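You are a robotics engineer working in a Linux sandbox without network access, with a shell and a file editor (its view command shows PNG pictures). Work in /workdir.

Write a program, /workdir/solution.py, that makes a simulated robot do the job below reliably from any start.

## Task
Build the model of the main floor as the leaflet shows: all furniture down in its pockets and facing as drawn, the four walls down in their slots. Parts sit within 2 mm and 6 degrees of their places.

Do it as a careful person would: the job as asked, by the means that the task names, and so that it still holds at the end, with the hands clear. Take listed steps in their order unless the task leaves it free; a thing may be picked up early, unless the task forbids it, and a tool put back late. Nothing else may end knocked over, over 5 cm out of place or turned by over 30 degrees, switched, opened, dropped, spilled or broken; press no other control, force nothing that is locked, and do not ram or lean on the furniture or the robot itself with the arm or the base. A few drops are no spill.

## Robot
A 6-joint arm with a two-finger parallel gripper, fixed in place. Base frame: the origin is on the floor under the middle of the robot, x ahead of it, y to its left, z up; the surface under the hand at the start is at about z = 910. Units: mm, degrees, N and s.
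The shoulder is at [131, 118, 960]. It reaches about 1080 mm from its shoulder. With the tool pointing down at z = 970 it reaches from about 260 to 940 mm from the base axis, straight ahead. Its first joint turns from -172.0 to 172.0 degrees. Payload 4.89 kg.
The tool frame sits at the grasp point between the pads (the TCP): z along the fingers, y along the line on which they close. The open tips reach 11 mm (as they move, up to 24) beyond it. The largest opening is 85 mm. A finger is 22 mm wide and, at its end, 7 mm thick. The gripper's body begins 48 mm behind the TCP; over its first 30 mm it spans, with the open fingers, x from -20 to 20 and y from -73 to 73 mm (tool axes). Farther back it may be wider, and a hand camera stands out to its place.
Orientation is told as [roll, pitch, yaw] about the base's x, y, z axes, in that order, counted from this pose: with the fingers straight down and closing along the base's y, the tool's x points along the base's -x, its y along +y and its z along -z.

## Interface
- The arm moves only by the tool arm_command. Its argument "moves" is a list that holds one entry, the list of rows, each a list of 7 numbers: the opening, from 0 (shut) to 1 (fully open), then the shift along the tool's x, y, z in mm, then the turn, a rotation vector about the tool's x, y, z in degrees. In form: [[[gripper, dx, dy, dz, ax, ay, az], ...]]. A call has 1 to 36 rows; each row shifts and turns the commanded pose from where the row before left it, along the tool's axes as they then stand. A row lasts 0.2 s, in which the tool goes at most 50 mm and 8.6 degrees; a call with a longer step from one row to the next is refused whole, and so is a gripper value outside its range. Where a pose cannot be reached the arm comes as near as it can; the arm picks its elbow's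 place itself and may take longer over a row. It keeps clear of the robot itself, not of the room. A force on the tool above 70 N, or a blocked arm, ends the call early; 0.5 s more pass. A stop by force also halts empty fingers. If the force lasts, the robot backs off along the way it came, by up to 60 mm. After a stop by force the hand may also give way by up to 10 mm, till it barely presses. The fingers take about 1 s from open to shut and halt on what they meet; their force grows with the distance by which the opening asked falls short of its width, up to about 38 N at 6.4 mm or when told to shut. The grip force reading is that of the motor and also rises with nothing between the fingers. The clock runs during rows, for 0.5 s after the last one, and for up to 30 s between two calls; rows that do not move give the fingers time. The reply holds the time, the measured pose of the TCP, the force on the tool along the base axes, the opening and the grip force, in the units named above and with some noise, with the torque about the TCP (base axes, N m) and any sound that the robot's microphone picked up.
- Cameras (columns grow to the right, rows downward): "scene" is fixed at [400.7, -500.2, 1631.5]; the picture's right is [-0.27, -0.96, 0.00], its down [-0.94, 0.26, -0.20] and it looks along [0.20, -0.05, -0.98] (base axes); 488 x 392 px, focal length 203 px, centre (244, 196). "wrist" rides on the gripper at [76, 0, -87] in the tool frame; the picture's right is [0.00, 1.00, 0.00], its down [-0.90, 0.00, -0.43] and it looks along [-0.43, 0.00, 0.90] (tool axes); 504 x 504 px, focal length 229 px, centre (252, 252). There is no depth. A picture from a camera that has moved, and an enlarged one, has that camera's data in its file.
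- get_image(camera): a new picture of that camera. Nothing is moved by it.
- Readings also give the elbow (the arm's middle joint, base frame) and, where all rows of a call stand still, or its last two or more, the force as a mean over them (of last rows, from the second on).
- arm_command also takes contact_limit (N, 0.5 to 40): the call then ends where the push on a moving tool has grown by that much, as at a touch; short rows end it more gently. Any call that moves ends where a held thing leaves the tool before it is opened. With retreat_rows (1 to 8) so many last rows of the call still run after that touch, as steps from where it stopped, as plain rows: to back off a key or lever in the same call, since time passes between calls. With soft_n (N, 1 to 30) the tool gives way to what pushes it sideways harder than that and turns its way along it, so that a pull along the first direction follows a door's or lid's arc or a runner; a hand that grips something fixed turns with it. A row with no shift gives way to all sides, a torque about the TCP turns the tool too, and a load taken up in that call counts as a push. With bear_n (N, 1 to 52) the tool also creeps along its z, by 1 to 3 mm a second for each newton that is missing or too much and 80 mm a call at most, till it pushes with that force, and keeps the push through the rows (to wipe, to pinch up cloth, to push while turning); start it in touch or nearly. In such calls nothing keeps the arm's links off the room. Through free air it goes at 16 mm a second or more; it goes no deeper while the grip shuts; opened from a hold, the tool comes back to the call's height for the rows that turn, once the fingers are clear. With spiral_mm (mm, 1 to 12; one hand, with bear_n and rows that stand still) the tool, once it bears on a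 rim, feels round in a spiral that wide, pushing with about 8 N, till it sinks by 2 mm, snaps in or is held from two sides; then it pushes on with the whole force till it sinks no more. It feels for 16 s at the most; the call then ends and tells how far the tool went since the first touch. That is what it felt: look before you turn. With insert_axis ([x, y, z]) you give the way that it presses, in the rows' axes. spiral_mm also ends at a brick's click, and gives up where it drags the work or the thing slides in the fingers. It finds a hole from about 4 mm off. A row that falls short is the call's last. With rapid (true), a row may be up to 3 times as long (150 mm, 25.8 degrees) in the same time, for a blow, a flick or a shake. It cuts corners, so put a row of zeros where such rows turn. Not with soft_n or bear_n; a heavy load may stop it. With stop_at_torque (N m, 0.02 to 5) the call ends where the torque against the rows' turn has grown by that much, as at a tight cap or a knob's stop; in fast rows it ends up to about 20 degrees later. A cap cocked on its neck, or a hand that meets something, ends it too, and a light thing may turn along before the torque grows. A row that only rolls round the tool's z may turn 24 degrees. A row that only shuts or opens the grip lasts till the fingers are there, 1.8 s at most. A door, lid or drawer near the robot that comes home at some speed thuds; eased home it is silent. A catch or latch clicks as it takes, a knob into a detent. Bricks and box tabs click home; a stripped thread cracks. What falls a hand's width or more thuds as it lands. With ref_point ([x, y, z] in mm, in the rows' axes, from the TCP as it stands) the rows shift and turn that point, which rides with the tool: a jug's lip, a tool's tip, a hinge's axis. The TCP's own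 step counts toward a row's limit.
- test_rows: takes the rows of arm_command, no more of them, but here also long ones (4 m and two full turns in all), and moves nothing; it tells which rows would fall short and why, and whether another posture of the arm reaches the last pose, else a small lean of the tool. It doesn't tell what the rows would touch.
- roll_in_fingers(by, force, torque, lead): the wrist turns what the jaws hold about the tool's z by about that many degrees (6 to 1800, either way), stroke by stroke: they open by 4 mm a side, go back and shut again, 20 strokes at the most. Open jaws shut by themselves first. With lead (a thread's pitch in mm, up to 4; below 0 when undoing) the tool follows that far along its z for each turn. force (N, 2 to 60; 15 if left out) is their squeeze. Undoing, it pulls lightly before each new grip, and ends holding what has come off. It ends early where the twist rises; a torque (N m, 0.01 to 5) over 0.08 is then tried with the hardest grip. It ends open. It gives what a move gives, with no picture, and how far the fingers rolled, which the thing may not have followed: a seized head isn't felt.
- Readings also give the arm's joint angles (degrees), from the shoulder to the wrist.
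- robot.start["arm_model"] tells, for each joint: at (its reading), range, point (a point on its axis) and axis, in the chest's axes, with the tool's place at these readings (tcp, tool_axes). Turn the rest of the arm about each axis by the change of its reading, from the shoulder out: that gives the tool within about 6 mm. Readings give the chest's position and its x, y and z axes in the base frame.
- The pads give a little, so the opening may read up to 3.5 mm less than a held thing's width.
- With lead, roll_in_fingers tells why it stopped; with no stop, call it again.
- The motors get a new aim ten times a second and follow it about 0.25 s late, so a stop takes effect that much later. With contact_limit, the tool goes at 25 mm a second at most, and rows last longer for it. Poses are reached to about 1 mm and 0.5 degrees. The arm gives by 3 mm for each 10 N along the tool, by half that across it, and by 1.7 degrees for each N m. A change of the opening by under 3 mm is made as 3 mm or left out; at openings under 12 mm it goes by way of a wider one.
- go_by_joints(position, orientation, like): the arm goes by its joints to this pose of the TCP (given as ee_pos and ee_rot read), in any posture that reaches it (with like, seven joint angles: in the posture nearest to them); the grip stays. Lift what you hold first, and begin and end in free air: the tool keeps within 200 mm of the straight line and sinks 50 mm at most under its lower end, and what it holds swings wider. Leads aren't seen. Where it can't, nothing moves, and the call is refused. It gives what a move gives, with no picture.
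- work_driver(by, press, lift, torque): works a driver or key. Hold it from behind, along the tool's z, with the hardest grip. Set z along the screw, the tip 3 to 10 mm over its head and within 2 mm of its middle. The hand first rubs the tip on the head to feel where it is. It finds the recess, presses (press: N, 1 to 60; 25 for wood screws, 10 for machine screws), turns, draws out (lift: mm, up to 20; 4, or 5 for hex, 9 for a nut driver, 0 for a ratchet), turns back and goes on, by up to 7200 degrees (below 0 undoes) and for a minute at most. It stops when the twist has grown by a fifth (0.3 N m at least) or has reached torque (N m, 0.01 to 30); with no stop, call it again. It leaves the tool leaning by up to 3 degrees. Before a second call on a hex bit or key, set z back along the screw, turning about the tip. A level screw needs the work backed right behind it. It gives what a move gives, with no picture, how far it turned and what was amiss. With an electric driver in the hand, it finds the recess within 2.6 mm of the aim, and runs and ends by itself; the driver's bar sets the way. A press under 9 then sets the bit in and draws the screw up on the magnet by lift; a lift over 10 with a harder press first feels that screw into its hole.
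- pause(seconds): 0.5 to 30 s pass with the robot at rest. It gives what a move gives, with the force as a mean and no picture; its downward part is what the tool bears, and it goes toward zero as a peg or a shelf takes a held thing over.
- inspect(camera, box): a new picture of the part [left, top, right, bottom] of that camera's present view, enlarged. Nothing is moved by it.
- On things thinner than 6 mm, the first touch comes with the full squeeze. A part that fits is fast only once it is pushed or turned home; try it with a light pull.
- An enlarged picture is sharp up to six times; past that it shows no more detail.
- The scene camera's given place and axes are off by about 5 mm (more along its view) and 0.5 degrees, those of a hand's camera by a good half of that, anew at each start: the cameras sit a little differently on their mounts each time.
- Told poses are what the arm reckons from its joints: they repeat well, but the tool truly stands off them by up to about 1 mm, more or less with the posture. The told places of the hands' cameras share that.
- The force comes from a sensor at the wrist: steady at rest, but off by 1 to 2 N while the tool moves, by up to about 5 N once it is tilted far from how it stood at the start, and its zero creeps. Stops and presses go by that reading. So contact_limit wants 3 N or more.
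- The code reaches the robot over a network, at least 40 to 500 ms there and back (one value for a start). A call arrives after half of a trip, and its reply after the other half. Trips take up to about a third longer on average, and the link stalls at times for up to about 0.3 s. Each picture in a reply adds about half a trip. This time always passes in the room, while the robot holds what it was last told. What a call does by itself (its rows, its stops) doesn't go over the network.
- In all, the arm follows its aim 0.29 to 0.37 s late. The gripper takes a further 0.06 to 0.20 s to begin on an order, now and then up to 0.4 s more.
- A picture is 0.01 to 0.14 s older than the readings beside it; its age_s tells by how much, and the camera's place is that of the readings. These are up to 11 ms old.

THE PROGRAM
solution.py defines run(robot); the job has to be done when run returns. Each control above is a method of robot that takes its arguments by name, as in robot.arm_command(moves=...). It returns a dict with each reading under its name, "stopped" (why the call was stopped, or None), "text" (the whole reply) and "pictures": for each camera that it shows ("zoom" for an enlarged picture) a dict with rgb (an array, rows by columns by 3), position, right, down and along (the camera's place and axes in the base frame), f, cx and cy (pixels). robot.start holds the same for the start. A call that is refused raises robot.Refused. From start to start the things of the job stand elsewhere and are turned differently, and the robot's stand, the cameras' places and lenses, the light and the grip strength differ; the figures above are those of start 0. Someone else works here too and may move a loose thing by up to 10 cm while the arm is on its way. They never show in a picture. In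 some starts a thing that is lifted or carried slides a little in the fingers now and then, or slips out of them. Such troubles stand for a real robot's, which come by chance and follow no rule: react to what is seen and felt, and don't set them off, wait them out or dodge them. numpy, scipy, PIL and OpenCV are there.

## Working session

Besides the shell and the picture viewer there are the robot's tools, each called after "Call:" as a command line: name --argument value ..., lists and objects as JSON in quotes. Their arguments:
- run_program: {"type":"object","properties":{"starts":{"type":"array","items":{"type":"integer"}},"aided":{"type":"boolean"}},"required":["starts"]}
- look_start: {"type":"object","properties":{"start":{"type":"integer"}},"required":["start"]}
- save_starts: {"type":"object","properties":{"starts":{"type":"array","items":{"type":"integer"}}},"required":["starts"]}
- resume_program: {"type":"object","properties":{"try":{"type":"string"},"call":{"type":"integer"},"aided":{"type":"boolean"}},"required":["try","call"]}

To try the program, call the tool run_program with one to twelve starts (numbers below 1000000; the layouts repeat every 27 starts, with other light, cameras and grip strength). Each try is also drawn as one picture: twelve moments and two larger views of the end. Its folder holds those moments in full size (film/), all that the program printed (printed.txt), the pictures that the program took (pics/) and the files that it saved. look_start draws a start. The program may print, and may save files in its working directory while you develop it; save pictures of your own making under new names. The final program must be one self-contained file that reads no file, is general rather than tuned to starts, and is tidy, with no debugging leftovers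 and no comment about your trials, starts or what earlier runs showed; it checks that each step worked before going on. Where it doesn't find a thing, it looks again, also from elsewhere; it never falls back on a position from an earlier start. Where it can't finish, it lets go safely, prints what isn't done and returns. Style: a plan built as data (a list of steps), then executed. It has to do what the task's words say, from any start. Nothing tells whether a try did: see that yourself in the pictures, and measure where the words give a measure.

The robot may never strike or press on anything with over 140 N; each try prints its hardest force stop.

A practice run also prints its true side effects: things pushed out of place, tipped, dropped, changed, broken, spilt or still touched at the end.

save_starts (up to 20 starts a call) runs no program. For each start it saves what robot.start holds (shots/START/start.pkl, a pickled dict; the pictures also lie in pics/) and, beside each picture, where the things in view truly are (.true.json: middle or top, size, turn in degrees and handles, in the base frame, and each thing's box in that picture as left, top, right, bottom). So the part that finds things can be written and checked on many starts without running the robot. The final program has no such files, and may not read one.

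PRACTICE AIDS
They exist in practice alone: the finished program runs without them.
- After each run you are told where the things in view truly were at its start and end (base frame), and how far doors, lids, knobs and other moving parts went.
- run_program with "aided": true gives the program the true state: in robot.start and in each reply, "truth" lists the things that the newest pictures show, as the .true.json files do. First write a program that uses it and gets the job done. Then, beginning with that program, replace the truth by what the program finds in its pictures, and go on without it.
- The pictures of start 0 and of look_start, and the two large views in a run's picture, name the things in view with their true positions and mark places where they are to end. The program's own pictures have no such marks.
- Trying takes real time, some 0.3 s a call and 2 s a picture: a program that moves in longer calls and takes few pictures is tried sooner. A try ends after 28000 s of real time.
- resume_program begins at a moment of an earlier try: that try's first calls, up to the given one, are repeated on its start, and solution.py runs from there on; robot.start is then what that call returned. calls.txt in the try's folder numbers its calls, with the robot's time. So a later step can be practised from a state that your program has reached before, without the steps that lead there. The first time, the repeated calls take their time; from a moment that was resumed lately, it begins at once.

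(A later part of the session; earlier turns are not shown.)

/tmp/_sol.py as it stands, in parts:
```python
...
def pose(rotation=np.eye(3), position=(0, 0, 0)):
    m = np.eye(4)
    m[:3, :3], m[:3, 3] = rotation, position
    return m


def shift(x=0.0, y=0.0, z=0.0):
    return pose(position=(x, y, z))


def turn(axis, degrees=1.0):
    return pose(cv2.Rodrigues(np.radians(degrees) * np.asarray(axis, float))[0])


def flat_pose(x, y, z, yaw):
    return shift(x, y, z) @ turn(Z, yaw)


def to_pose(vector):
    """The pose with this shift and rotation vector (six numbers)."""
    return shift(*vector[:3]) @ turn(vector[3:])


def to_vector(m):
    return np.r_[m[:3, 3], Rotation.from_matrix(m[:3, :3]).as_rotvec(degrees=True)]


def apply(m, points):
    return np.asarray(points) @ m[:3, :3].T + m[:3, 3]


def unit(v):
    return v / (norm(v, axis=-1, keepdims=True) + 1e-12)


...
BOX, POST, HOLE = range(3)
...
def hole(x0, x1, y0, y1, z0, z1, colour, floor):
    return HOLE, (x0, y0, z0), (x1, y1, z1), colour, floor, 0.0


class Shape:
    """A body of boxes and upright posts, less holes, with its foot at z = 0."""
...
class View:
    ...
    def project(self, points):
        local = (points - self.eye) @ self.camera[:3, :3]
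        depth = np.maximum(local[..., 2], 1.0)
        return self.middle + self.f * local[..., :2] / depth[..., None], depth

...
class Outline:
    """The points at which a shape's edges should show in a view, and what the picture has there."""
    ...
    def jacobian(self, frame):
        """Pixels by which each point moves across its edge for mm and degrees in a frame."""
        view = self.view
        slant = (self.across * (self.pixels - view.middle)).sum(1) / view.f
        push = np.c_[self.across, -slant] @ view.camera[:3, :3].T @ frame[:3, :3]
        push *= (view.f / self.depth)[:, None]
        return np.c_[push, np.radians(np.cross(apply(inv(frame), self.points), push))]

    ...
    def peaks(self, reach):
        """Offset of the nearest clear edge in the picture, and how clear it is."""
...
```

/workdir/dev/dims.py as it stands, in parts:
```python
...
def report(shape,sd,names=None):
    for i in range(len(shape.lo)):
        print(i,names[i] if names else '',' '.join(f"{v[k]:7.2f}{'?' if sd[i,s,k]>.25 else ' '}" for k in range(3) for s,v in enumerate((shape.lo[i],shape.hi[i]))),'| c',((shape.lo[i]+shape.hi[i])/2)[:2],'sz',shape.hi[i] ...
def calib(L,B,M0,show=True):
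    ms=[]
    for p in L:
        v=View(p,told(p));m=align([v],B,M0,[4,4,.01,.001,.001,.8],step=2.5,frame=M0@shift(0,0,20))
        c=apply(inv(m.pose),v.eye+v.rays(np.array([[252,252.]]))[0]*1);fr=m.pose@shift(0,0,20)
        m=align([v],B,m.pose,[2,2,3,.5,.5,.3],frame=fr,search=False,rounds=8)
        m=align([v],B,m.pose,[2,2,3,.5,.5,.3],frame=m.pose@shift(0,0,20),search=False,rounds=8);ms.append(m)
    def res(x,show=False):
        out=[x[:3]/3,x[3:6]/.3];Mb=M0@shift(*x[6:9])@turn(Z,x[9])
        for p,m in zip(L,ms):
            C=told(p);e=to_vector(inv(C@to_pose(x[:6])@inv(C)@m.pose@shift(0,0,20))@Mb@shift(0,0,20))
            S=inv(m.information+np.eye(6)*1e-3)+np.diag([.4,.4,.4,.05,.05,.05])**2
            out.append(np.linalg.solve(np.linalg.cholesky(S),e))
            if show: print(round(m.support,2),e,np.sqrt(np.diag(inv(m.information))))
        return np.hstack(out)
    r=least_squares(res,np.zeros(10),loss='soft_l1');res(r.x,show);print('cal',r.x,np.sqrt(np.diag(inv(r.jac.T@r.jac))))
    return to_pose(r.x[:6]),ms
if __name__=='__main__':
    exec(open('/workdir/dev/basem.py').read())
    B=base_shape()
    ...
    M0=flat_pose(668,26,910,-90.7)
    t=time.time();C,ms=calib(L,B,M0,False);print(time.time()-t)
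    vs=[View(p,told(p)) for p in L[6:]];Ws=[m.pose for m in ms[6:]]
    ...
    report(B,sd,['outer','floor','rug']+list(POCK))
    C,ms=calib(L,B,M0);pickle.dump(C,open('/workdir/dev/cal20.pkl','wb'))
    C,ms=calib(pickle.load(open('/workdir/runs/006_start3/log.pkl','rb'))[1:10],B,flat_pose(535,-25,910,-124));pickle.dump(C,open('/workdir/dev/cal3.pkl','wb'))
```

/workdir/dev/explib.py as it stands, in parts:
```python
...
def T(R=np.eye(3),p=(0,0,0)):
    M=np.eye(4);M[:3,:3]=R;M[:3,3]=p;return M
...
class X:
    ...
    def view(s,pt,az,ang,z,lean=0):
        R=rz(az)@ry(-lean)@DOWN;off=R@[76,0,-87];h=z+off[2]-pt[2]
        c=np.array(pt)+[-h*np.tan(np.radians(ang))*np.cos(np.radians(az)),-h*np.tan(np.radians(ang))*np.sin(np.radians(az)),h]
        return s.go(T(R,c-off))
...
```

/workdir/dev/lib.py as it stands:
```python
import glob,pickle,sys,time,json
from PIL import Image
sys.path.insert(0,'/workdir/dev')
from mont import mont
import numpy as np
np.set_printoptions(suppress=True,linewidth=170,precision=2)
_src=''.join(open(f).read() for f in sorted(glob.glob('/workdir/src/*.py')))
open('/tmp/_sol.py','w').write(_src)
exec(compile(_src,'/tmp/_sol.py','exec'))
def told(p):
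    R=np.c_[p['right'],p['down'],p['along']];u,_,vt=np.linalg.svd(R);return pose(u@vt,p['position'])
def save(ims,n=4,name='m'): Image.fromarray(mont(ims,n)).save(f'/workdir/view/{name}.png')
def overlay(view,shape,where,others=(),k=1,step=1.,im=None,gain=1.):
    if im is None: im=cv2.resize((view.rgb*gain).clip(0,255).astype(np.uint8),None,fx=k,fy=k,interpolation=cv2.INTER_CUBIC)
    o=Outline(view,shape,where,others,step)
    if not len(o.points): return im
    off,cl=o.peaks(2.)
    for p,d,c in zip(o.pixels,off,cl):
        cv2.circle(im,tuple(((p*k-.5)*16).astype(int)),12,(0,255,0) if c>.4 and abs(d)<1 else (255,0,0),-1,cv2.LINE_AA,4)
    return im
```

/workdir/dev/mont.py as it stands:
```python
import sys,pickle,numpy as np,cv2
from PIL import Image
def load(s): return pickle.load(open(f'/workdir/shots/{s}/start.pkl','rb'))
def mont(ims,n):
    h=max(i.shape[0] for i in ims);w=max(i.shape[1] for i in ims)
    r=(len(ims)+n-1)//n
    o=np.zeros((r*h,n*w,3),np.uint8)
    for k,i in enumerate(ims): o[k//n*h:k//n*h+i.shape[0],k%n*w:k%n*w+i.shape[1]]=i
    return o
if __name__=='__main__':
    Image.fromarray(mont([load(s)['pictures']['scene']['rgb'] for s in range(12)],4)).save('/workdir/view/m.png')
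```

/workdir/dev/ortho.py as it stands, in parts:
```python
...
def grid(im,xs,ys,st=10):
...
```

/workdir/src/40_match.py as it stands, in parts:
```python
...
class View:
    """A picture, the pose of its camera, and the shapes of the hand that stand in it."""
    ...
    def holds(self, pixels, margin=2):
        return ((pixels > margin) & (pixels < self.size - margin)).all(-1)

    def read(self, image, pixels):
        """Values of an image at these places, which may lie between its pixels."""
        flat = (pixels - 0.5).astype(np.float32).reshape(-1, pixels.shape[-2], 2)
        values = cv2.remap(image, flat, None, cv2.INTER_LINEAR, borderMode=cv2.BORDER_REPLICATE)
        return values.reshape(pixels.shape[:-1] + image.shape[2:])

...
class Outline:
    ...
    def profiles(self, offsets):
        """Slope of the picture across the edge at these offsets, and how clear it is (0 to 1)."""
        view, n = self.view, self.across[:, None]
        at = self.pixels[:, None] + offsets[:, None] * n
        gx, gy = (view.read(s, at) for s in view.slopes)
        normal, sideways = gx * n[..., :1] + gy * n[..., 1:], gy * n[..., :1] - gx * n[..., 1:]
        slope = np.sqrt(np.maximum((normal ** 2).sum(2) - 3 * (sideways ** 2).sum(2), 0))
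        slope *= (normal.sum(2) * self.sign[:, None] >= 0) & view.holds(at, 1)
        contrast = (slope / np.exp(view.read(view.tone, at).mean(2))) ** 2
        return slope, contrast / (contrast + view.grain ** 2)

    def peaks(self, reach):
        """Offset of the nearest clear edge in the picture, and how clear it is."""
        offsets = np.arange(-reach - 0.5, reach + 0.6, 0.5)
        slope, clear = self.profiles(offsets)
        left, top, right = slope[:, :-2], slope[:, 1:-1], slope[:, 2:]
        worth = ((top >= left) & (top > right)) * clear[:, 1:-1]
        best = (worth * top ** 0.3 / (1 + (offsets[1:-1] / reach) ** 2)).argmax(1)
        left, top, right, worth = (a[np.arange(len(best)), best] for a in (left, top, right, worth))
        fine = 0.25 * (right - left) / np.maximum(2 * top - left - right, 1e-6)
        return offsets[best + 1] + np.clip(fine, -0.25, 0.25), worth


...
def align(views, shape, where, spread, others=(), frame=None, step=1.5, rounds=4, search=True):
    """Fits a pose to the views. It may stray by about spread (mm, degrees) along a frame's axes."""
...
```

View /workdir/view/m.png

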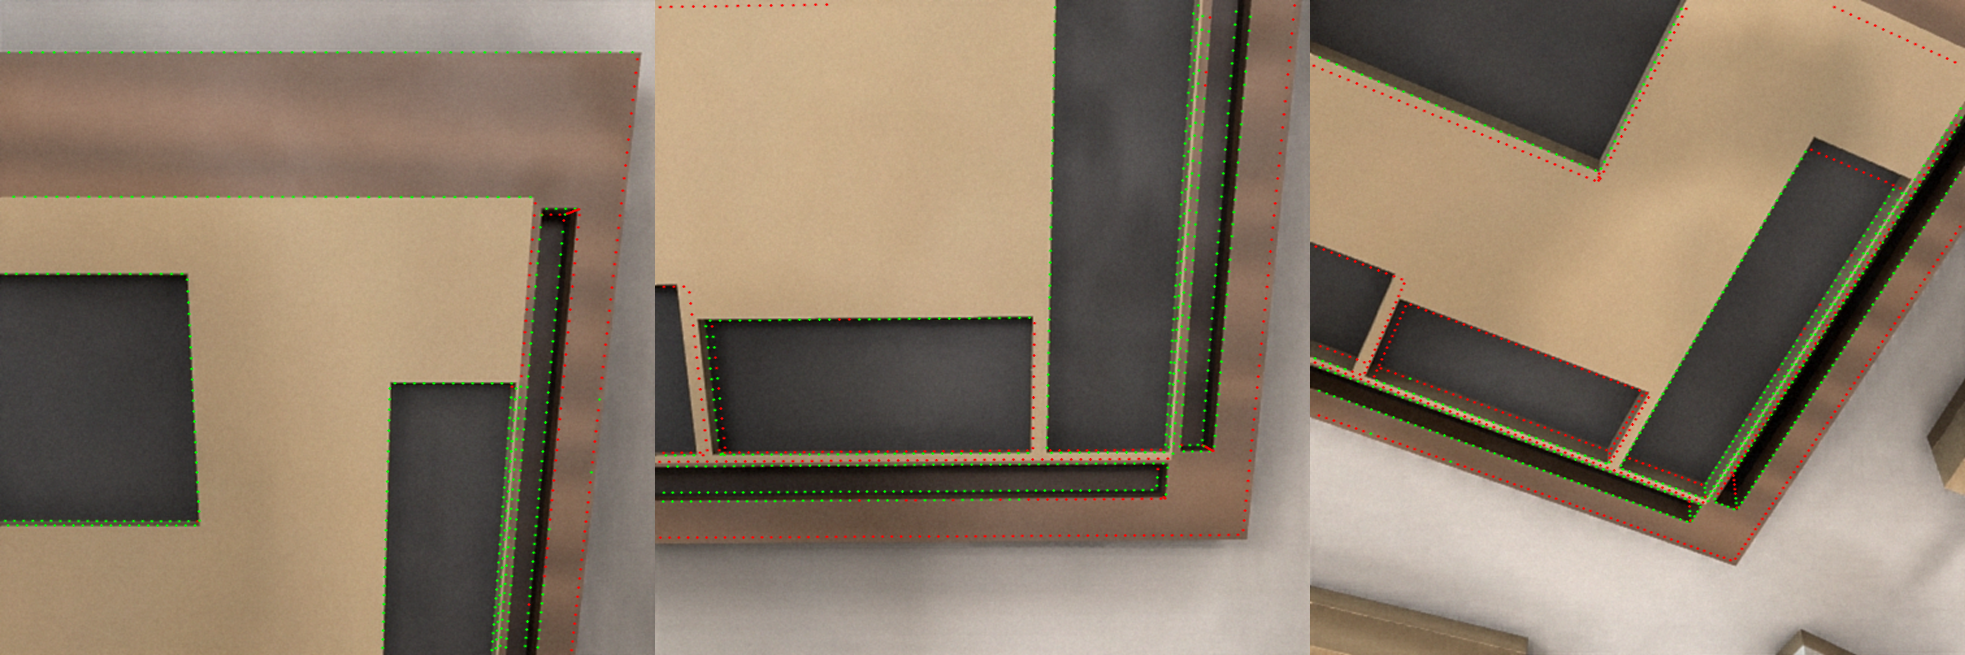

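```bash
cd /workdir; python3 - <<'E'
s=open('src/40_match.py').read()
s=s.replace("""        slope *= (normal.sum(2) * self.sign[:, None] >= 0) & view.holds(at, 1)
        contrast = (slope / np.exp(view.read(view.tone, at).mean(2))) ** 2
        return slope, contrast / (contrast + view.grain ** 2)
""","""        strongest = ndimage.maximum_filter1d(slope, 1 + 2 * int(2.6 / (offsets[1] - offsets[0])))
        slope *= (normal.sum(2) * self.sign[:, None] >= 0) & view.holds(at, 1)
        contrast = (slope / np.exp(view.read(view.tone, at).mean(2))) ** 2
        no_halo = np.clip(2.5 * slope / (strongest + 1e-6) - 0.4, 0, 1)
        return slope, no_halo * contrast / (contrast + view.grain ** 2)
""")
s=s.replace("""        offsets = np.arange(-reach - 0.5, reach + 0.6, 0.5)
        slope, clear = self.profiles(offsets)
""","""        offsets = np.arange(-reach - 2.5, reach + 2.6, 0.5)
        slope, clear, offsets = (a[..., 4:-4] for a in (*self.profiles(offsets), offsets))
""")
open('src/40_match.py','w').write(s)
s=open('dev/dims.py').read()
a=s.index("def calib");b=s.index("    def res(x")
s=s[:a]+'''def calib(L,B,M0,show=True,C=None):
    ms=[]
    for p in L:
        W=M0 if C is None else told(p)@inv(C[0])@inv(told(p))@C[1]
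        v=View(p,told(p));m=align([v],B,W,[4,4,4,.001,.001,.6] if C is None else [.7,.7,.7,.001,.001,.1],step=2.5,frame=W@shift(0,0,20))
        m=align([v],B,m.pose,[2,2,3,.5,.5,.3],frame=m.pose@shift(0,0,20),search=False,rounds=8);ms.append(m)
'''+s[b:]
s=s.replace("return to_pose(r.x[:6]),ms","return (to_pose(r.x[:6]),M0@shift(*r.x[6:9])@turn(Z,r.x[9])),ms")
s=s.replace("out=[x[:3]/3,x[3:6]/.3]","out=[x[:3]/3,x[3:6]/.3,x[8:9]/.5]")
s=s.replace("C,ms=calib(L,B,M0,False);print","C,ms=calib(L,B,M0,False);C,ms=calib(L,B,M0,False,C);print").replace("C,ms=calib(L,B,M0);","C,ms=calib(L,B,M0,True,C);")
open('dev/dims.py','w').write(s)
E
cat > dev/basem.py <<'E'
POCK={'sink':[-201.2,-176,-32.9,70.1],'range':[-172.6,-107.8,44.6,70.1],'fridge':[-105.4,-69.8,38.5,70.1],'island':[-136.6,-63.3,-52.3,-5.1],
'cW':[-41.8,-20.6,-8.5,10.8],'cE':[37.3,58.5,-8.5,10.8],'cN':[-1.3,17.9,30.5,51.7],'cS':[-1.3,17.9,-49.4,-28.2],'table':[-3.2,19.8,-10.4,12.7],'lamp':[52.6,71.8,45.8,65],
'sofaA':[78,201.1,32.5,70.1],'sofaB':[165.9,201.1,-22.9,70.1],'coffee':[100.8,136.2,-11.7,9.7],
'sW':[-210.2,-203.4,-63.1,70.1],'sE':[203.4,210.2,-63.1,70.1],'sN1':[-201.1,-63.8,72.4,79.2],'sN2':[-58.3,201.1,72.4,79.2]}
def base_shape():
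    return Shape(box(-219.1,219.1,-87,88,0,20,WALNUT_SIDE,WALNUT),box(-201.8,201.8,-64.9,71.2,20,20.002,FLOOR),box(68.3,190.7,-40.8,29,20,20.004,RUG),
      *[hole(*v,8 if k[0]=='s' and k[1] in 'WEN' else 14,20.006,*((SLOT,SLOT) if k[0]=='s' and k[1] in 'WEN' else (FLOOR_SIDE,FELT))) for k,v in POCK.items()])
E
python3 dev/dims.py
```

```text
cal [-1.57 -0.82  4.19  0.13  0.01 -0.21 -1.31 -0.1   0.07 -0.02] [0.23 0.35 0.49 0.04 0.04 0.05 0.15 0.15 0.51 0.05]
cal [-1.69 -0.69  4.4   0.16  0.04 -0.21 -1.26 -0.09  0.07 -0.01] [0.22 0.33 0.49 0.04 0.04 0.05 0.15 0.16 0.51 0.06]
11.626901388168335
0 outer -219.24   219.27   -87.70    88.69     0.00?   20.00  | c [0.01 0.49] sz [438.51 176.39  20.  ]
1 floor -201.69   201.76   -65.08    71.80    20.00?   20.00? | c [0.03 3.36] sz [403.45 136.88   0.  ]
2 rug   68.39   190.61   -40.80    29.16    20.00?   20.00? | c [129.5   -5.82] sz [122.22  69.96   0.  ]
3 sink -201.12  -176.08   -33.11    70.17    14.23    20.01  | c [-188.6    18.53] sz [ 25.04 103.29   5.78]
4 range -172.89  -107.74    45.25    70.12    14.16    20.01  | c [-140.32   57.68] sz [65.15 24.87  5.84]
5 fridge -105.60   -69.88    39.83    70.78    13.31    20.01  | c [-87.74  55.31] sz [35.72 30.94  6.7 ]
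6 island -136.52   -63.24   -52.29    -5.06    13.92    20.01  | c [-99.88 -28.68] sz [73.28 47.24  6.09]
7 cW  -41.88   -20.83    -8.74    10.88    14.21    20.01  | c [-31.36   1.07] sz [21.04 19.62  5.8 ]
8 cE   37.45    58.57    -8.67    11.01    13.62    20.01  | c [48.01  1.17] sz [21.12 19.67  6.39]
9 cN   -1.64    18.07    30.49    51.04    15.84    20.01  | c [ 8.21 40.77] sz [19.71 20.56  4.16]
10 cS   -1.32    18.22   -49.17   -28.21    14.43    20.01  | c [  8.45 -38.69] sz [19.55 20.97  5.58]
11 table   -3.36    20.12   -10.66    12.92    16.43    20.01  | c [8.38 1.13] sz [23.48 23.59  3.58]
12 lamp   52.93    71.87    46.23    65.00    14.34    20.01  | c [62.4  55.62] sz [18.94 18.77  5.67]
13 sofaA   78.07   201.95    33.20    70.10    14.22    20.01  | c [140.01  51.65] sz [123.88  36.9    5.79]
14 sofaB  166.02   201.22   -22.73    70.76    13.52    20.01  | c [183.62  24.01] sz [35.2  93.49  6.49]
15 coffee  100.45   135.98   -11.71    10.09    12.42    20.01  | c [118.21  -0.81] sz [35.53 21.81  7.59]
16 sW -210.07  -203.41   -63.45    70.03     9.06    20.01  | c [-206.74    3.29] sz [  6.66 133.47  10.94]
17 sE  203.49   210.17   -63.36    69.99     8.37    20.01  | c [206.83   3.31] sz [  6.68 133.35  11.64]
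18 sN1 -201.07   -63.79    72.41    79.14     8.35    20.01  | c [-132.43   75.78] sz [137.29   6.73  11.66]
19 sN2  -58.19   201.07    72.41    79.15     8.37    20.01  | c [71.44 75.78] sz [259.27   6.75  11.64]
0.76 [ 0.47  0.33 -0.68  0.69  0.02 -0.  ] [0.08 0.03 0.08 0.09 0.04 0.02]
0.75 [-0.3   0.16  0.42  0.03 -0.12 -0.05] [0.07 0.05 0.13 0.14 0.05 0.02]
0.77 [ 0.65 -0.31 -0.1  -0.06 -0.01 -0.02] [0.06 0.04 0.11 0.13 0.05 0.02]
0.74 [-0.17  0.15 -0.61 -0.52  0.04 -0.01] [0.06 0.04 0.08 0.07 0.04 0.02]
0.76 [ 0.03  0.19 -0.67 -0.45 -0.04 -0.01] [0.06 0.04 0.07 0.07 0.03 0.02]
0.66 [ 0.18 -0.35 -1.05  0.48 -0.02  0.01] [0.08 0.04 0.06 0.05 0.03 0.02]
0.84 [-0.69  0.52 -0.72 -0.94  0.09  0.08] [0.04 0.08 0.41 0.18 0.13 0.03]
0.74 [-0.62  0.42 -1.81  0.1   0.28  0.03] [0.04 0.07 0.38 0.14 0.13 0.03]
0.81 [-0.05  0.15  0.29 -1.29 -0.39  0.06] [0.04 0.04 0.21 0.22 0.15 0.02]
0.72 [-0.15  0.15  2.24  0.02 -0.06 -0.01] [0.05 0.03 0.24 0.16 0.18 0.03]
0.77 [ 0.02  0.09  0.5  -0.73 -0.24 -0.02] [0.03 0.04 0.18 0.18 0.14 0.02]
0.73 [-0.09 -0.04  0.91  0.08  0.03  0.01] [0.03 0.04 0.25 0.14 0.18 0.03]
0.79 [-0.23 -0.05  0.36 -0.27 -0.38 -0.01] [0.04 0.07 0.41 0.15 0.15 0.03]
0.73 [ 0.1   0.1   0.79 -0.03 -0.04 -0.03] [0.05 0.07 0.43 0.14 0.15 0.03]
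0.77 [-0.44 -0.15 -0.97 -0.04  0.2   0.13] [0.05 0.1  0.23 0.05 0.06 0.02]
0.66 [ 0.73 -0.34 -0.22 -0.29  0.25  0.26] [0.07 0.11 0.23 0.09 0.07 0.05]
0.63 [ 0.32 -0.76 -0.3  -0.16  0.08  0.03] [0.05 0.09 0.17 0.07 0.06 0.04]
0.7 [ 0.63 -0.15 -1.81  0.23 -0.25 -0.1 ] [0.03 0.09 0.15 0.07 0.05 0.03]
cal [-1.72  0.24  3.98  0.3   0.05 -0.22 -1.28  0.03  0.06 -0.  ] [0.22 0.34 0.49 0.04 0.04 0.05 0.16 0.16 0.5  0.06]
0.72 [-0.24  0.13 -0.03  0.49  0.01  0.01] [0.06 0.03 0.07 0.09 0.04 0.01]
0.79 [ 0.07 -0.03 -0.05 -0.51  0.03 -0.02] [0.06 0.04 0.08 0.1  0.04 0.02]
0.79 [ 0.2  -0.24  0.2   0.07  0.03  0.05] [0.06 0.03 0.08 0.1  0.04 0.01]
0.7 [ 0.11  0.07 -0.15 -0.84  0.03 -0.02] [0.06 0.04 0.11 0.07 0.04 0.02]
0.73 [-0.17  0.1  -0.02 -0.72  0.01 -0.05] [0.06 0.04 0.1  0.11 0.04 0.02]
0.68 [-0.49  0.03 -0.91  0.39 -0.06 -0.02] [0.06 0.04 0.08 0.05 0.03 0.02]
0.77 [ 1.78 -1.65  0.79 -0.21 -0.15 -0.05] [0.15 0.1  0.15 0.05 0.03 0.02]
0.76 [-0.08  0.17  0.   -0.27 -0.01  0.02] [0.1  0.05 0.12 0.06 0.02 0.02]
0.77 [ 0.16  0.05 -0.16 -0.06  0.05  0.01] [0.07 0.03 0.06 0.08 0.03 0.01]
cal [ 0.25  1.65 -2.85  0.14 -0.4   0.16 -1.5   0.46  0.3  -0.51] [0.36 0.35 0.5  0.03 0.08 0.14 0.17 0.15 0.53 0.15]
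```

```bash
cd /workdir; cat > /tmp/a.py <<'E'
exec(open('/workdir/dev/lib.py').read())
L=pickle.load(open('/workdir/runs/005_start20/log.pkl','rb'))
g=lambda i,x,y,w=160:cv2.resize((255*(L[i]['rgb'][y:y+w,x:x+w]/200.).clip(0,1)**.7).astype(np.uint8),(480,480),interpolation=cv2.INTER_CUBIC)
save([g(16,30,30),g(15,200,290),g(18,20,210),g(39,340,344),g(8,350,280,150),g(10,250,290),g(17,0,160),g(27,0,344)],4)
E
python3 /tmp/a.py
```

```text
(no output)
```

View /workdir/view/m.png

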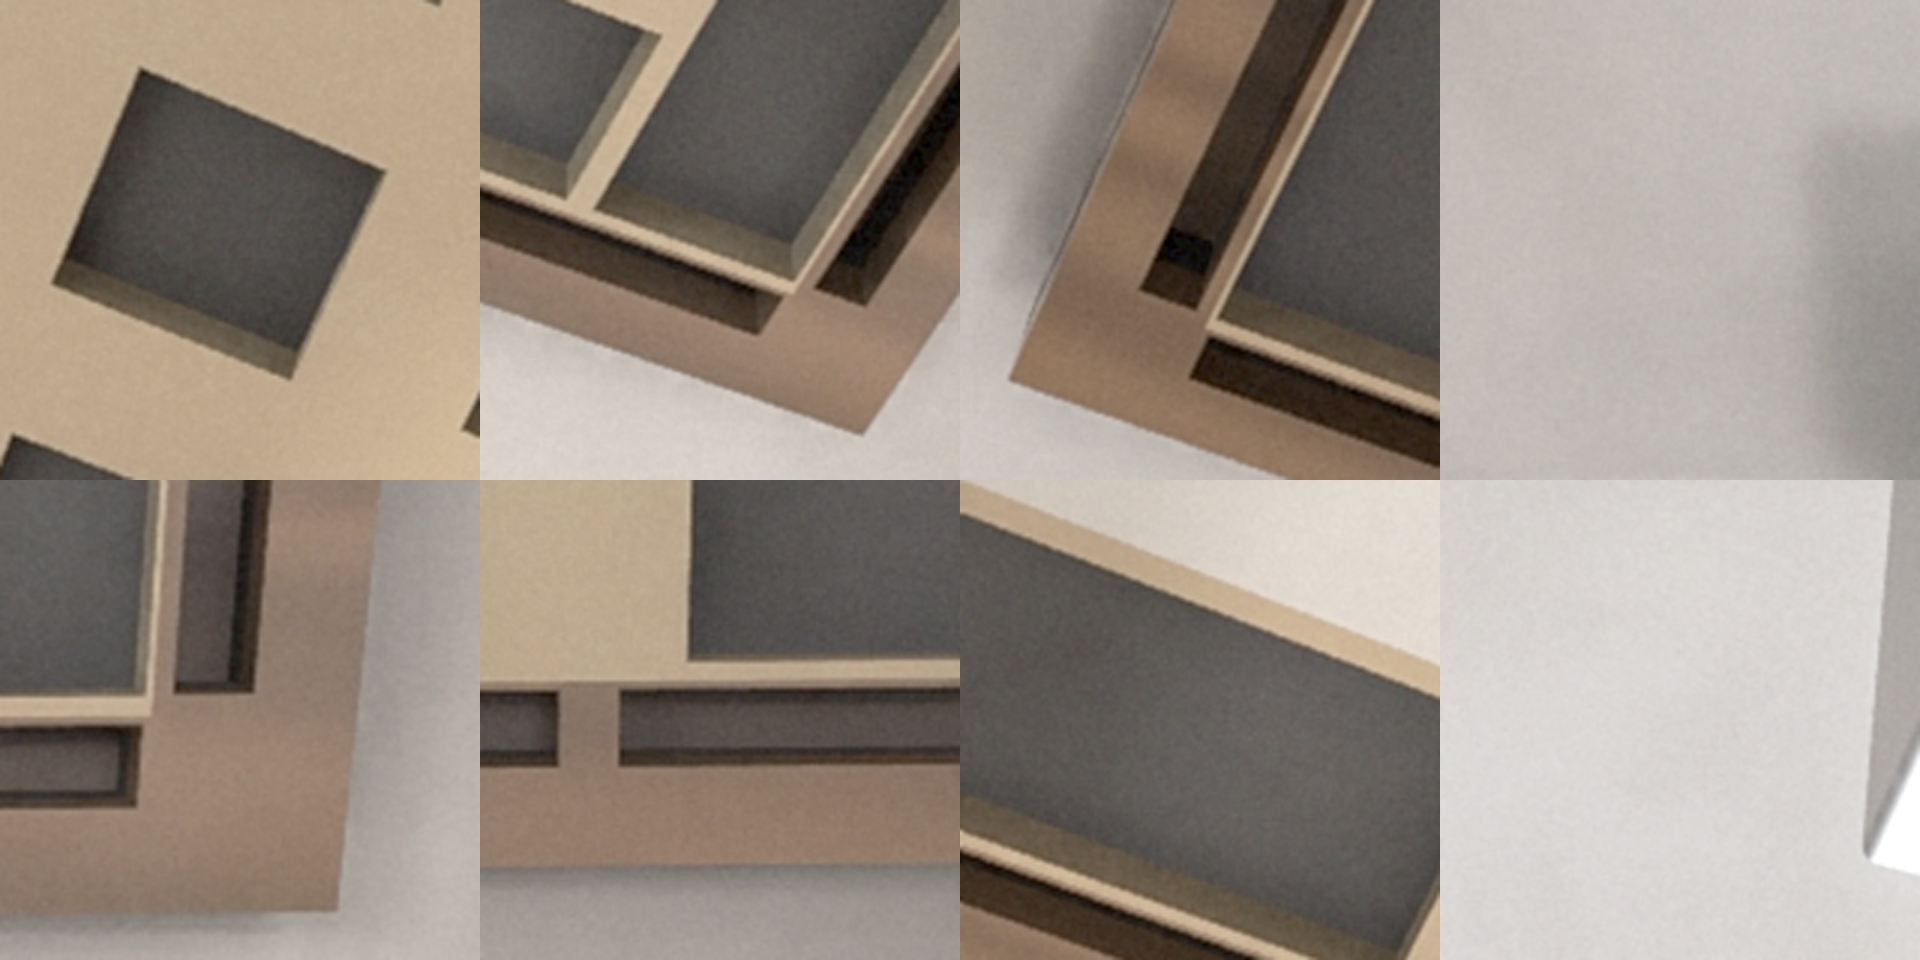

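```bash
cd /workdir; cat > dev/bundle.py <<'E'
exec(open('/workdir/dev/lib.py').read())
def dim_jac(o,shape,W):
    n=len(shape.lo);J=o.jacobian(W)[:,:3];P=apply(inv(W),o.points)
    a=np.zeros((len(P),n,2,3));r=np.arange(len(P))
    for s,lim in enumerate((shape.lo,shape.hi)):
        a[r,o.pieces,s]=J*(abs(P-lim[o.pieces])<.01+shape.bevel[o.pieces,None]*.5)
    for i in np.flatnonzero(shape.kind==POST):
        m=o.pieces==i;c=(shape.lo[i]+shape.hi[i])/2;u=unit(P[m,:2]-c[:2]);jr=(J[m,:2]*u).sum(1)
        a[m,i,0,:2]=J[m,:2]/2-jr[:,None]/4;a[m,i,1,:2]=J[m,:2]/2+jr[:,None]/4
    return a.reshape(len(P),-1)
def report(shape,sd,names=None):
    for i in range(len(shape.lo)):
        print(i,names[i] if names else '',' '.join(f"{v[k]:7.2f}{'?' if sd[i,s,k]>.25 else ' '}" for k in range(3) for s,v in enumerate((shape.lo[i],shape.hi[i]))),'| c',((shape.lo[i]+shape.hi[i])/2)[:2],'sz',shape.hi[i]-shape.lo[i])
if __name__=='__main__':
    exec(open('/workdir/dev/basem.py').read())
    B=base_shape()
    sets=[pickle.load(open('/workdir/runs/005_start20/log.pkl','rb'))[1:19],pickle.load(open('/workdir/runs/006_start3/log.pkl','rb'))[1:10]]
    cal=[list(pickle.load(open(f'/workdir/dev/cal{s}.pkl','rb'))) for s in (20,3)]
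    items=[(k,p,View(p,told(p))) for k,L in enumerate(sets) for p in L];E=np.zeros((len(items),6))
    nd=len(B.lo)*6;N=nd+24+6*len(items)
    for it,reach in enumerate([4,4,3,3,3,2,2,2,1.5,1.5]):
        rows=[]
        for j,(k,p,v) in enumerate(items):
            v.camera=told(p)@cal[k][0]@to_pose(E[j]);W=cal[k][1]
            o=Outline(v,B,W,(),1.5);off,cl=o.peaks(reach);Jc=-o.jacobian(v.camera)
            A=np.c_[dim_jac(o,B,W),Jc,o.jacobian(W),Jc];idx=np.r_[:nd,nd+12*k:nd+12*k+12,nd+24+6*j:nd+30+6*j]
            rows.append((A,idx,off,cl*o.weight**2,o))
        ps=np.ones((len(B.lo),2,3))*2.;ps[:,1,2]=1e-4;ps[1:3,:,2]=1e-4;ps[3,0,0]=ps[3,1,1]=1e-3
        prior=1/np.r_[ps.ravel(),[3,3,3,.3,.3,.3,9,9,.3,.01,.01,9]*2,[.1,.1,.1,.02,.02,.02]*len(items)]**2
        x=np.zeros(N)
        for tol in (reach,reach*.6,reach*.4):
            H=np.diag(prior);g=np.zeros(N);g[nd+24:]=-prior[nd+24:]*E.ravel()
            for A,idx,off,w,o in rows:
                t=w/(1+((off-A@x[idx])/tol)**2)**2;H[np.ix_(idx,idx)]+=A.T@(A*t[:,None]);g[idx]+=A.T@(t*off)
            x=np.linalg.solve(H,g)
        d=x[:nd].reshape(-1,2,3);d[:,1,2]=0;d[1:3,:,2]=0;B.lo+=d[:,0];B.hi+=d[:,1];B._edges={};E+=x[nd+24:].reshape(-1,6)
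        for k in (0,1): cal[k][0]=cal[k][0]@to_pose(x[nd+12*k:][:6]);cal[k][1]=cal[k][1]@to_pose(x[nd+12*k+6:][:6])
    report(B,np.sqrt(np.diag(inv(H)))[:nd].reshape(-1,2,3),['outer','floor','rug']+list(POCK))
    for c,s in zip(cal,(20,3)): print(to_vector(c[0]),to_vector(c[1]));pickle.dump(c,open(f'/workdir/dev/calb{s}.pkl','wb'))
    for e,(A,idx,off,w,o) in zip(E,rows): print(e,np.percentile(abs(off[w>.5]),[50,80]),round((w>.5).sum()/(o.weight>.5).sum(),2))
    save([overlay(items[j][2],B,cal[items[j][0]][1],k=1.3,step=2,gain=1.4) for j in (8,15,24)],3)
E
python3 dev/bundle.py
```

```text
0 outer -218.81   217.10   -86.23    87.80     1.39    20.00  | c [-0.86  0.78] sz [435.91 174.02  18.61]
1 floor -201.93   200.20   -64.26    72.34    20.00    20.00  | c [-0.86  4.04] sz [402.13 136.6    0.  ]
2 rug   67.11   189.18   -40.26    29.78    20.00    20.00  | c [128.14  -5.24] sz [122.06  70.04   0.  ]
3 sink -201.20  -176.48   -32.58    70.10    14.25    20.01  | c [-188.84   18.76] sz [ 24.72 102.68   5.76]
4 range -173.21  -108.50    45.47    70.11    14.21    20.01  | c [-140.85   57.79] sz [64.71 24.64  5.79]
5 fridge -105.25   -70.51    39.46    70.08    14.21    20.01  | c [-87.88  54.77] sz [34.74 30.61  5.79]
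6 island -137.25   -64.50   -51.52    -4.83    14.16    20.01  | c [-100.88  -28.18] sz [72.75 46.69  5.84]
7 cW  -43.27   -22.50    -8.60    12.15    14.23    20.01  | c [-32.89   1.78] sz [20.77 20.75  5.78]
8 cE   36.77    57.53    -8.59    12.14    14.24    20.01  | c [47.15  1.77] sz [20.76 20.73  5.77]
9 cN   -3.24    17.53    31.43    52.13    14.21    20.01  | c [ 7.14 41.78] sz [20.77 20.7   5.8 ]
10 cS   -3.26    17.52   -48.51   -27.86    14.24    20.01  | c [  7.13 -38.18] sz [20.78 20.64  5.77]
11 table   -5.27    19.54   -10.60    14.14    14.17    20.01  | c [7.13 1.77] sz [24.81 24.74  5.83]
12 lamp   51.80    70.50    46.39    65.11    14.26    20.01  | c [61.15 55.75] sz [18.7  18.72  5.75]
13 sofaA   76.77   199.47    33.43    70.07    14.24    20.01  | c [138.12  51.75] sz [122.7   36.64   5.77]
14 sofaB  164.78   199.48   -22.58    70.07    14.30    20.01  | c [182.13  23.74] sz [34.69 92.65  5.7 ]
15 coffee   98.78   135.47   -11.59    11.11    14.20    20.01  | c [117.13  -0.24] sz [36.69 22.7   5.81]
16 sW -210.08  -203.52   -62.51    70.04     8.74    20.01  | c [-206.8     3.77] sz [  6.56 132.54  11.27]
17 sE  201.84   208.37   -62.50    69.96     8.57    20.01  | c [205.1    3.73] sz [  6.53 132.47  11.44]
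18 sN1 -201.11   -64.56    72.34    79.01     8.63    20.01  | c [-132.84   75.67] sz [136.54   6.67  11.38]
19 sN2  -59.19   199.39    72.35    78.99     8.69    20.01  | c [70.1  75.67] sz [258.57   6.64  11.31]
[-1.41 -1.22  6.19  0.15 -0.01 -0.27] [667.67  26.17 910.07   0.02   0.03 -90.66]
[-0.06  1.42 -1.79  0.12 -0.32  0.01] [ 535.12  -24.83  910.87    0.13   -0.1  -124.35]
[-0.06  0.02  0.06 -0.01 -0.02 -0.  ] [0.19 0.36] 0.89
[ 0.01 -0.02  0.02  0.01  0.    0.  ] [0.13 0.32] 0.9
[-0.06  0.07 -0.07 -0.01 -0.02  0.  ] [0.13 0.31] 0.92
[ 0.02 -0.05  0.    0.01  0.02  0.02] [0.13 0.29] 0.84
[ 0.03 -0.03  0.    0.    0.03 -0.01] [0.12 0.27] 0.88
[-0.05 -0.02 -0.12 -0.   -0.01  0.  ] [0.22 0.43] 0.82
[ 0.03  0.11  0.05 -0.02  0.    0.  ] [0.1  0.26] 0.99
[-0.   -0.13 -0.08  0.02 -0.   -0.  ] [0.14 0.32] 0.88
[ 0.12  0.   -0.06  0.    0.02 -0.  ] [0.1  0.23] 0.95
[-0.02  0.06 -0.06 -0.   -0.   -0.  ] [0.13 0.3 ] 0.82
[-0.03  0.03  0.   -0.   -0.01  0.  ] [0.08 0.21] 1.0
[ 0.01 -0.14 -0.01  0.02  0.    0.  ] [0.14 0.33] 0.92
[ 0.03  0.    0.07 -0.    0.   -0.  ] [0.11 0.28] 0.94
[-0.08 -0.12  0.11  0.01 -0.01 -0.  ] [0.15 0.32] 0.85
[ 0.08  0.08 -0.09 -0.03  0.01  0.  ] [0.13 0.28] 0.94
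[-0.04  0.08  0.   -0.01 -0.01  0.  ] [0.1  0.26] 1.0
[ 0.05  0.03  0.09  0.01  0.01 -0.01] [0.09 0.25] 0.98
[-0.04  0.03  0.08  0.   -0.02 -0.01] [0.13 0.3 ] 0.98
[-0.03  0.   -0.03  0.   -0.01 -0.01] [0.07 0.16] 0.87
[ 0.09 -0.08 -0.22  0.04  0.03  0.01] [0.08 0.2 ] 0.96
[-0.09 -0.02 -0.04  0.   -0.03 -0.02] [0.09 0.19] 0.92
[ 0.03  0.1  -0.04 -0.03  0.01  0.  ] [0.08 0.26] 0.85
[-0.03  0.04 -0.2  -0.01 -0.01  0.01] [0.1  0.26] 0.86
[-0.03  0.15  0.31 -0.01 -0.    0.  ] [0.1  0.27] 0.82
[ 0.07 -0.26  0.22  0.04 -0.    0.03] [0.11 0.26] 0.93
[ 0.02  0.05  0.05 -0.03  0.01 -0.02] [0.1  0.26] 0.91
[-0.02  0.03 -0.05 -0.   -0.    0.  ] [0.08 0.17] 0.93
```

```bash
cd /workdir; cat > dev/parts.py <<'E'
exec(open('/workdir/dev/bundle.py').read().split("if __name__")[0])
from ortho import grid
LOG={20:pickle.load(open('/workdir/runs/005_start20/log.pkl','rb')),3:pickle.load(open('/workdir/runs/006_start3/log.pkl','rb'))}
CAL={s:pickle.load(open(f'/workdir/dev/calb{s}.pkl','rb')) for s in LOG}
def V(s,i): p=LOG[s][i];return View(p,told(p)@CAL[s][0])
def truepose(s,i):
    p=LOG[s][i];ts=[t for t in p['truth'] if t['name']==p['tag']]
    v=V(s,i);t=min(ts,key=lambda t:norm(v.project(np.array(t['centre']))[0]-252))
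    return flat_pose(*t['centre'][:2],CAL[s][1][2,3]+t['foot_top_z'][0]-910,t['yaw'])
def face(s,i,axes,off,xr,yr,k=5,W=None):
    v=V(s,i);W=truepose(s,i) if W is None else W
    xs=np.arange(xr[0]*k,xr[1]*k)/k;ys=np.arange(yr[1]*k,yr[0]*k,-1)/k
    X_,Y_=np.meshgrid(xs,ys);P=np.zeros(X_.shape+(3,));P[...,axes[0]]=X_;P[...,axes[1]]=Y_;P[...,3-sum(axes)]=off
    uv=v.project(apply(W,P))[0];im=v.read(v.rgb,uv)
    return grid((255*(im/215.).clip(0,1)**.8).astype(np.uint8),xs,ys,10)
def pack(ims,W=2000):
    rows=[[]];w=0
    for i in ims:
        if w+i.shape[1]>W: rows.append([]);w=0
        rows[-1].append(i);w+=i.shape[1]+4
    H=sum(max(i.shape[0] for i in r)+4 for r in rows);o=np.zeros((H,W,3),np.uint8);y=0
    for r in rows:
        x=0
        for i in r: o[y:y+i.shape[0],x:x+i.shape[1]]=i;x+=i.shape[1]+4
        y+=max(i.shape[0] for i in r)+4
    Image.fromarray(o).save('/workdir/view/m.png')
E
cat > /tmp/a.py <<'E'
exec(open('/workdir/dev/parts.py').read())
pack([face(20,21,(0,2),-12,(-58,58),(-5,58)),face(20,19,(0,1),42,(-58,58),(-20,20)),face(20,20,(1,2),-51,(-20,20),(-5,58)),face(3,14,(0,2),12,(-40,40),(-5,58)),face(3,12,(1,2),-32,(-20,20),(-5,58)),
face(3,10,(0,1),42,(-40,40),(-20,20)),face(3,12,(0,2),-12,(-40,40),(-5,58)),face(20,26,(0,2),-13,(-24,24),(-5,80)),face(20,25,(1,2),-17,(-24,24),(-5,80)),face(20,24,(0,1),75,(-24,24),(-24,24)),face(20,29,(0,2),-16,(-42,42),(-5,50)),
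face(3,15,(1,2),36,(-30,30),(-5,50)),face(20,38,(1,2),-10,(-15,15),(-5,48),7),face(20,39,(0,2),-10,(-15,15),(-5,48),7),face(20,37,(0,1),26,(-15,15),(-15,15),7),face(20,47,(0,2),-9,(-15,15),(-5,60),6),face(3,17,(0,2),0,(-30,30),(-10,45)),
face(20,41,(0,1),22,(-66,66),(-52,52),4),face(20,42,(1,2),-61,(-50,50),(-5,45),4),face(20,43,(0,2),-46,(-66,66),(-5,45),4),face(20,45,(0,2),46,(-66,66),(-5,45),4),
face(3,30,(0,2),-3,(-72,72),(-10,126),2.5),face(3,32,(0,2),-3,(-72,72),(-10,126),2.5),face(3,35,(0,2),-3,(-72,72),(-10,126),2.5)])
E
python3 /tmp/a.py
```

```text
(no output)
```

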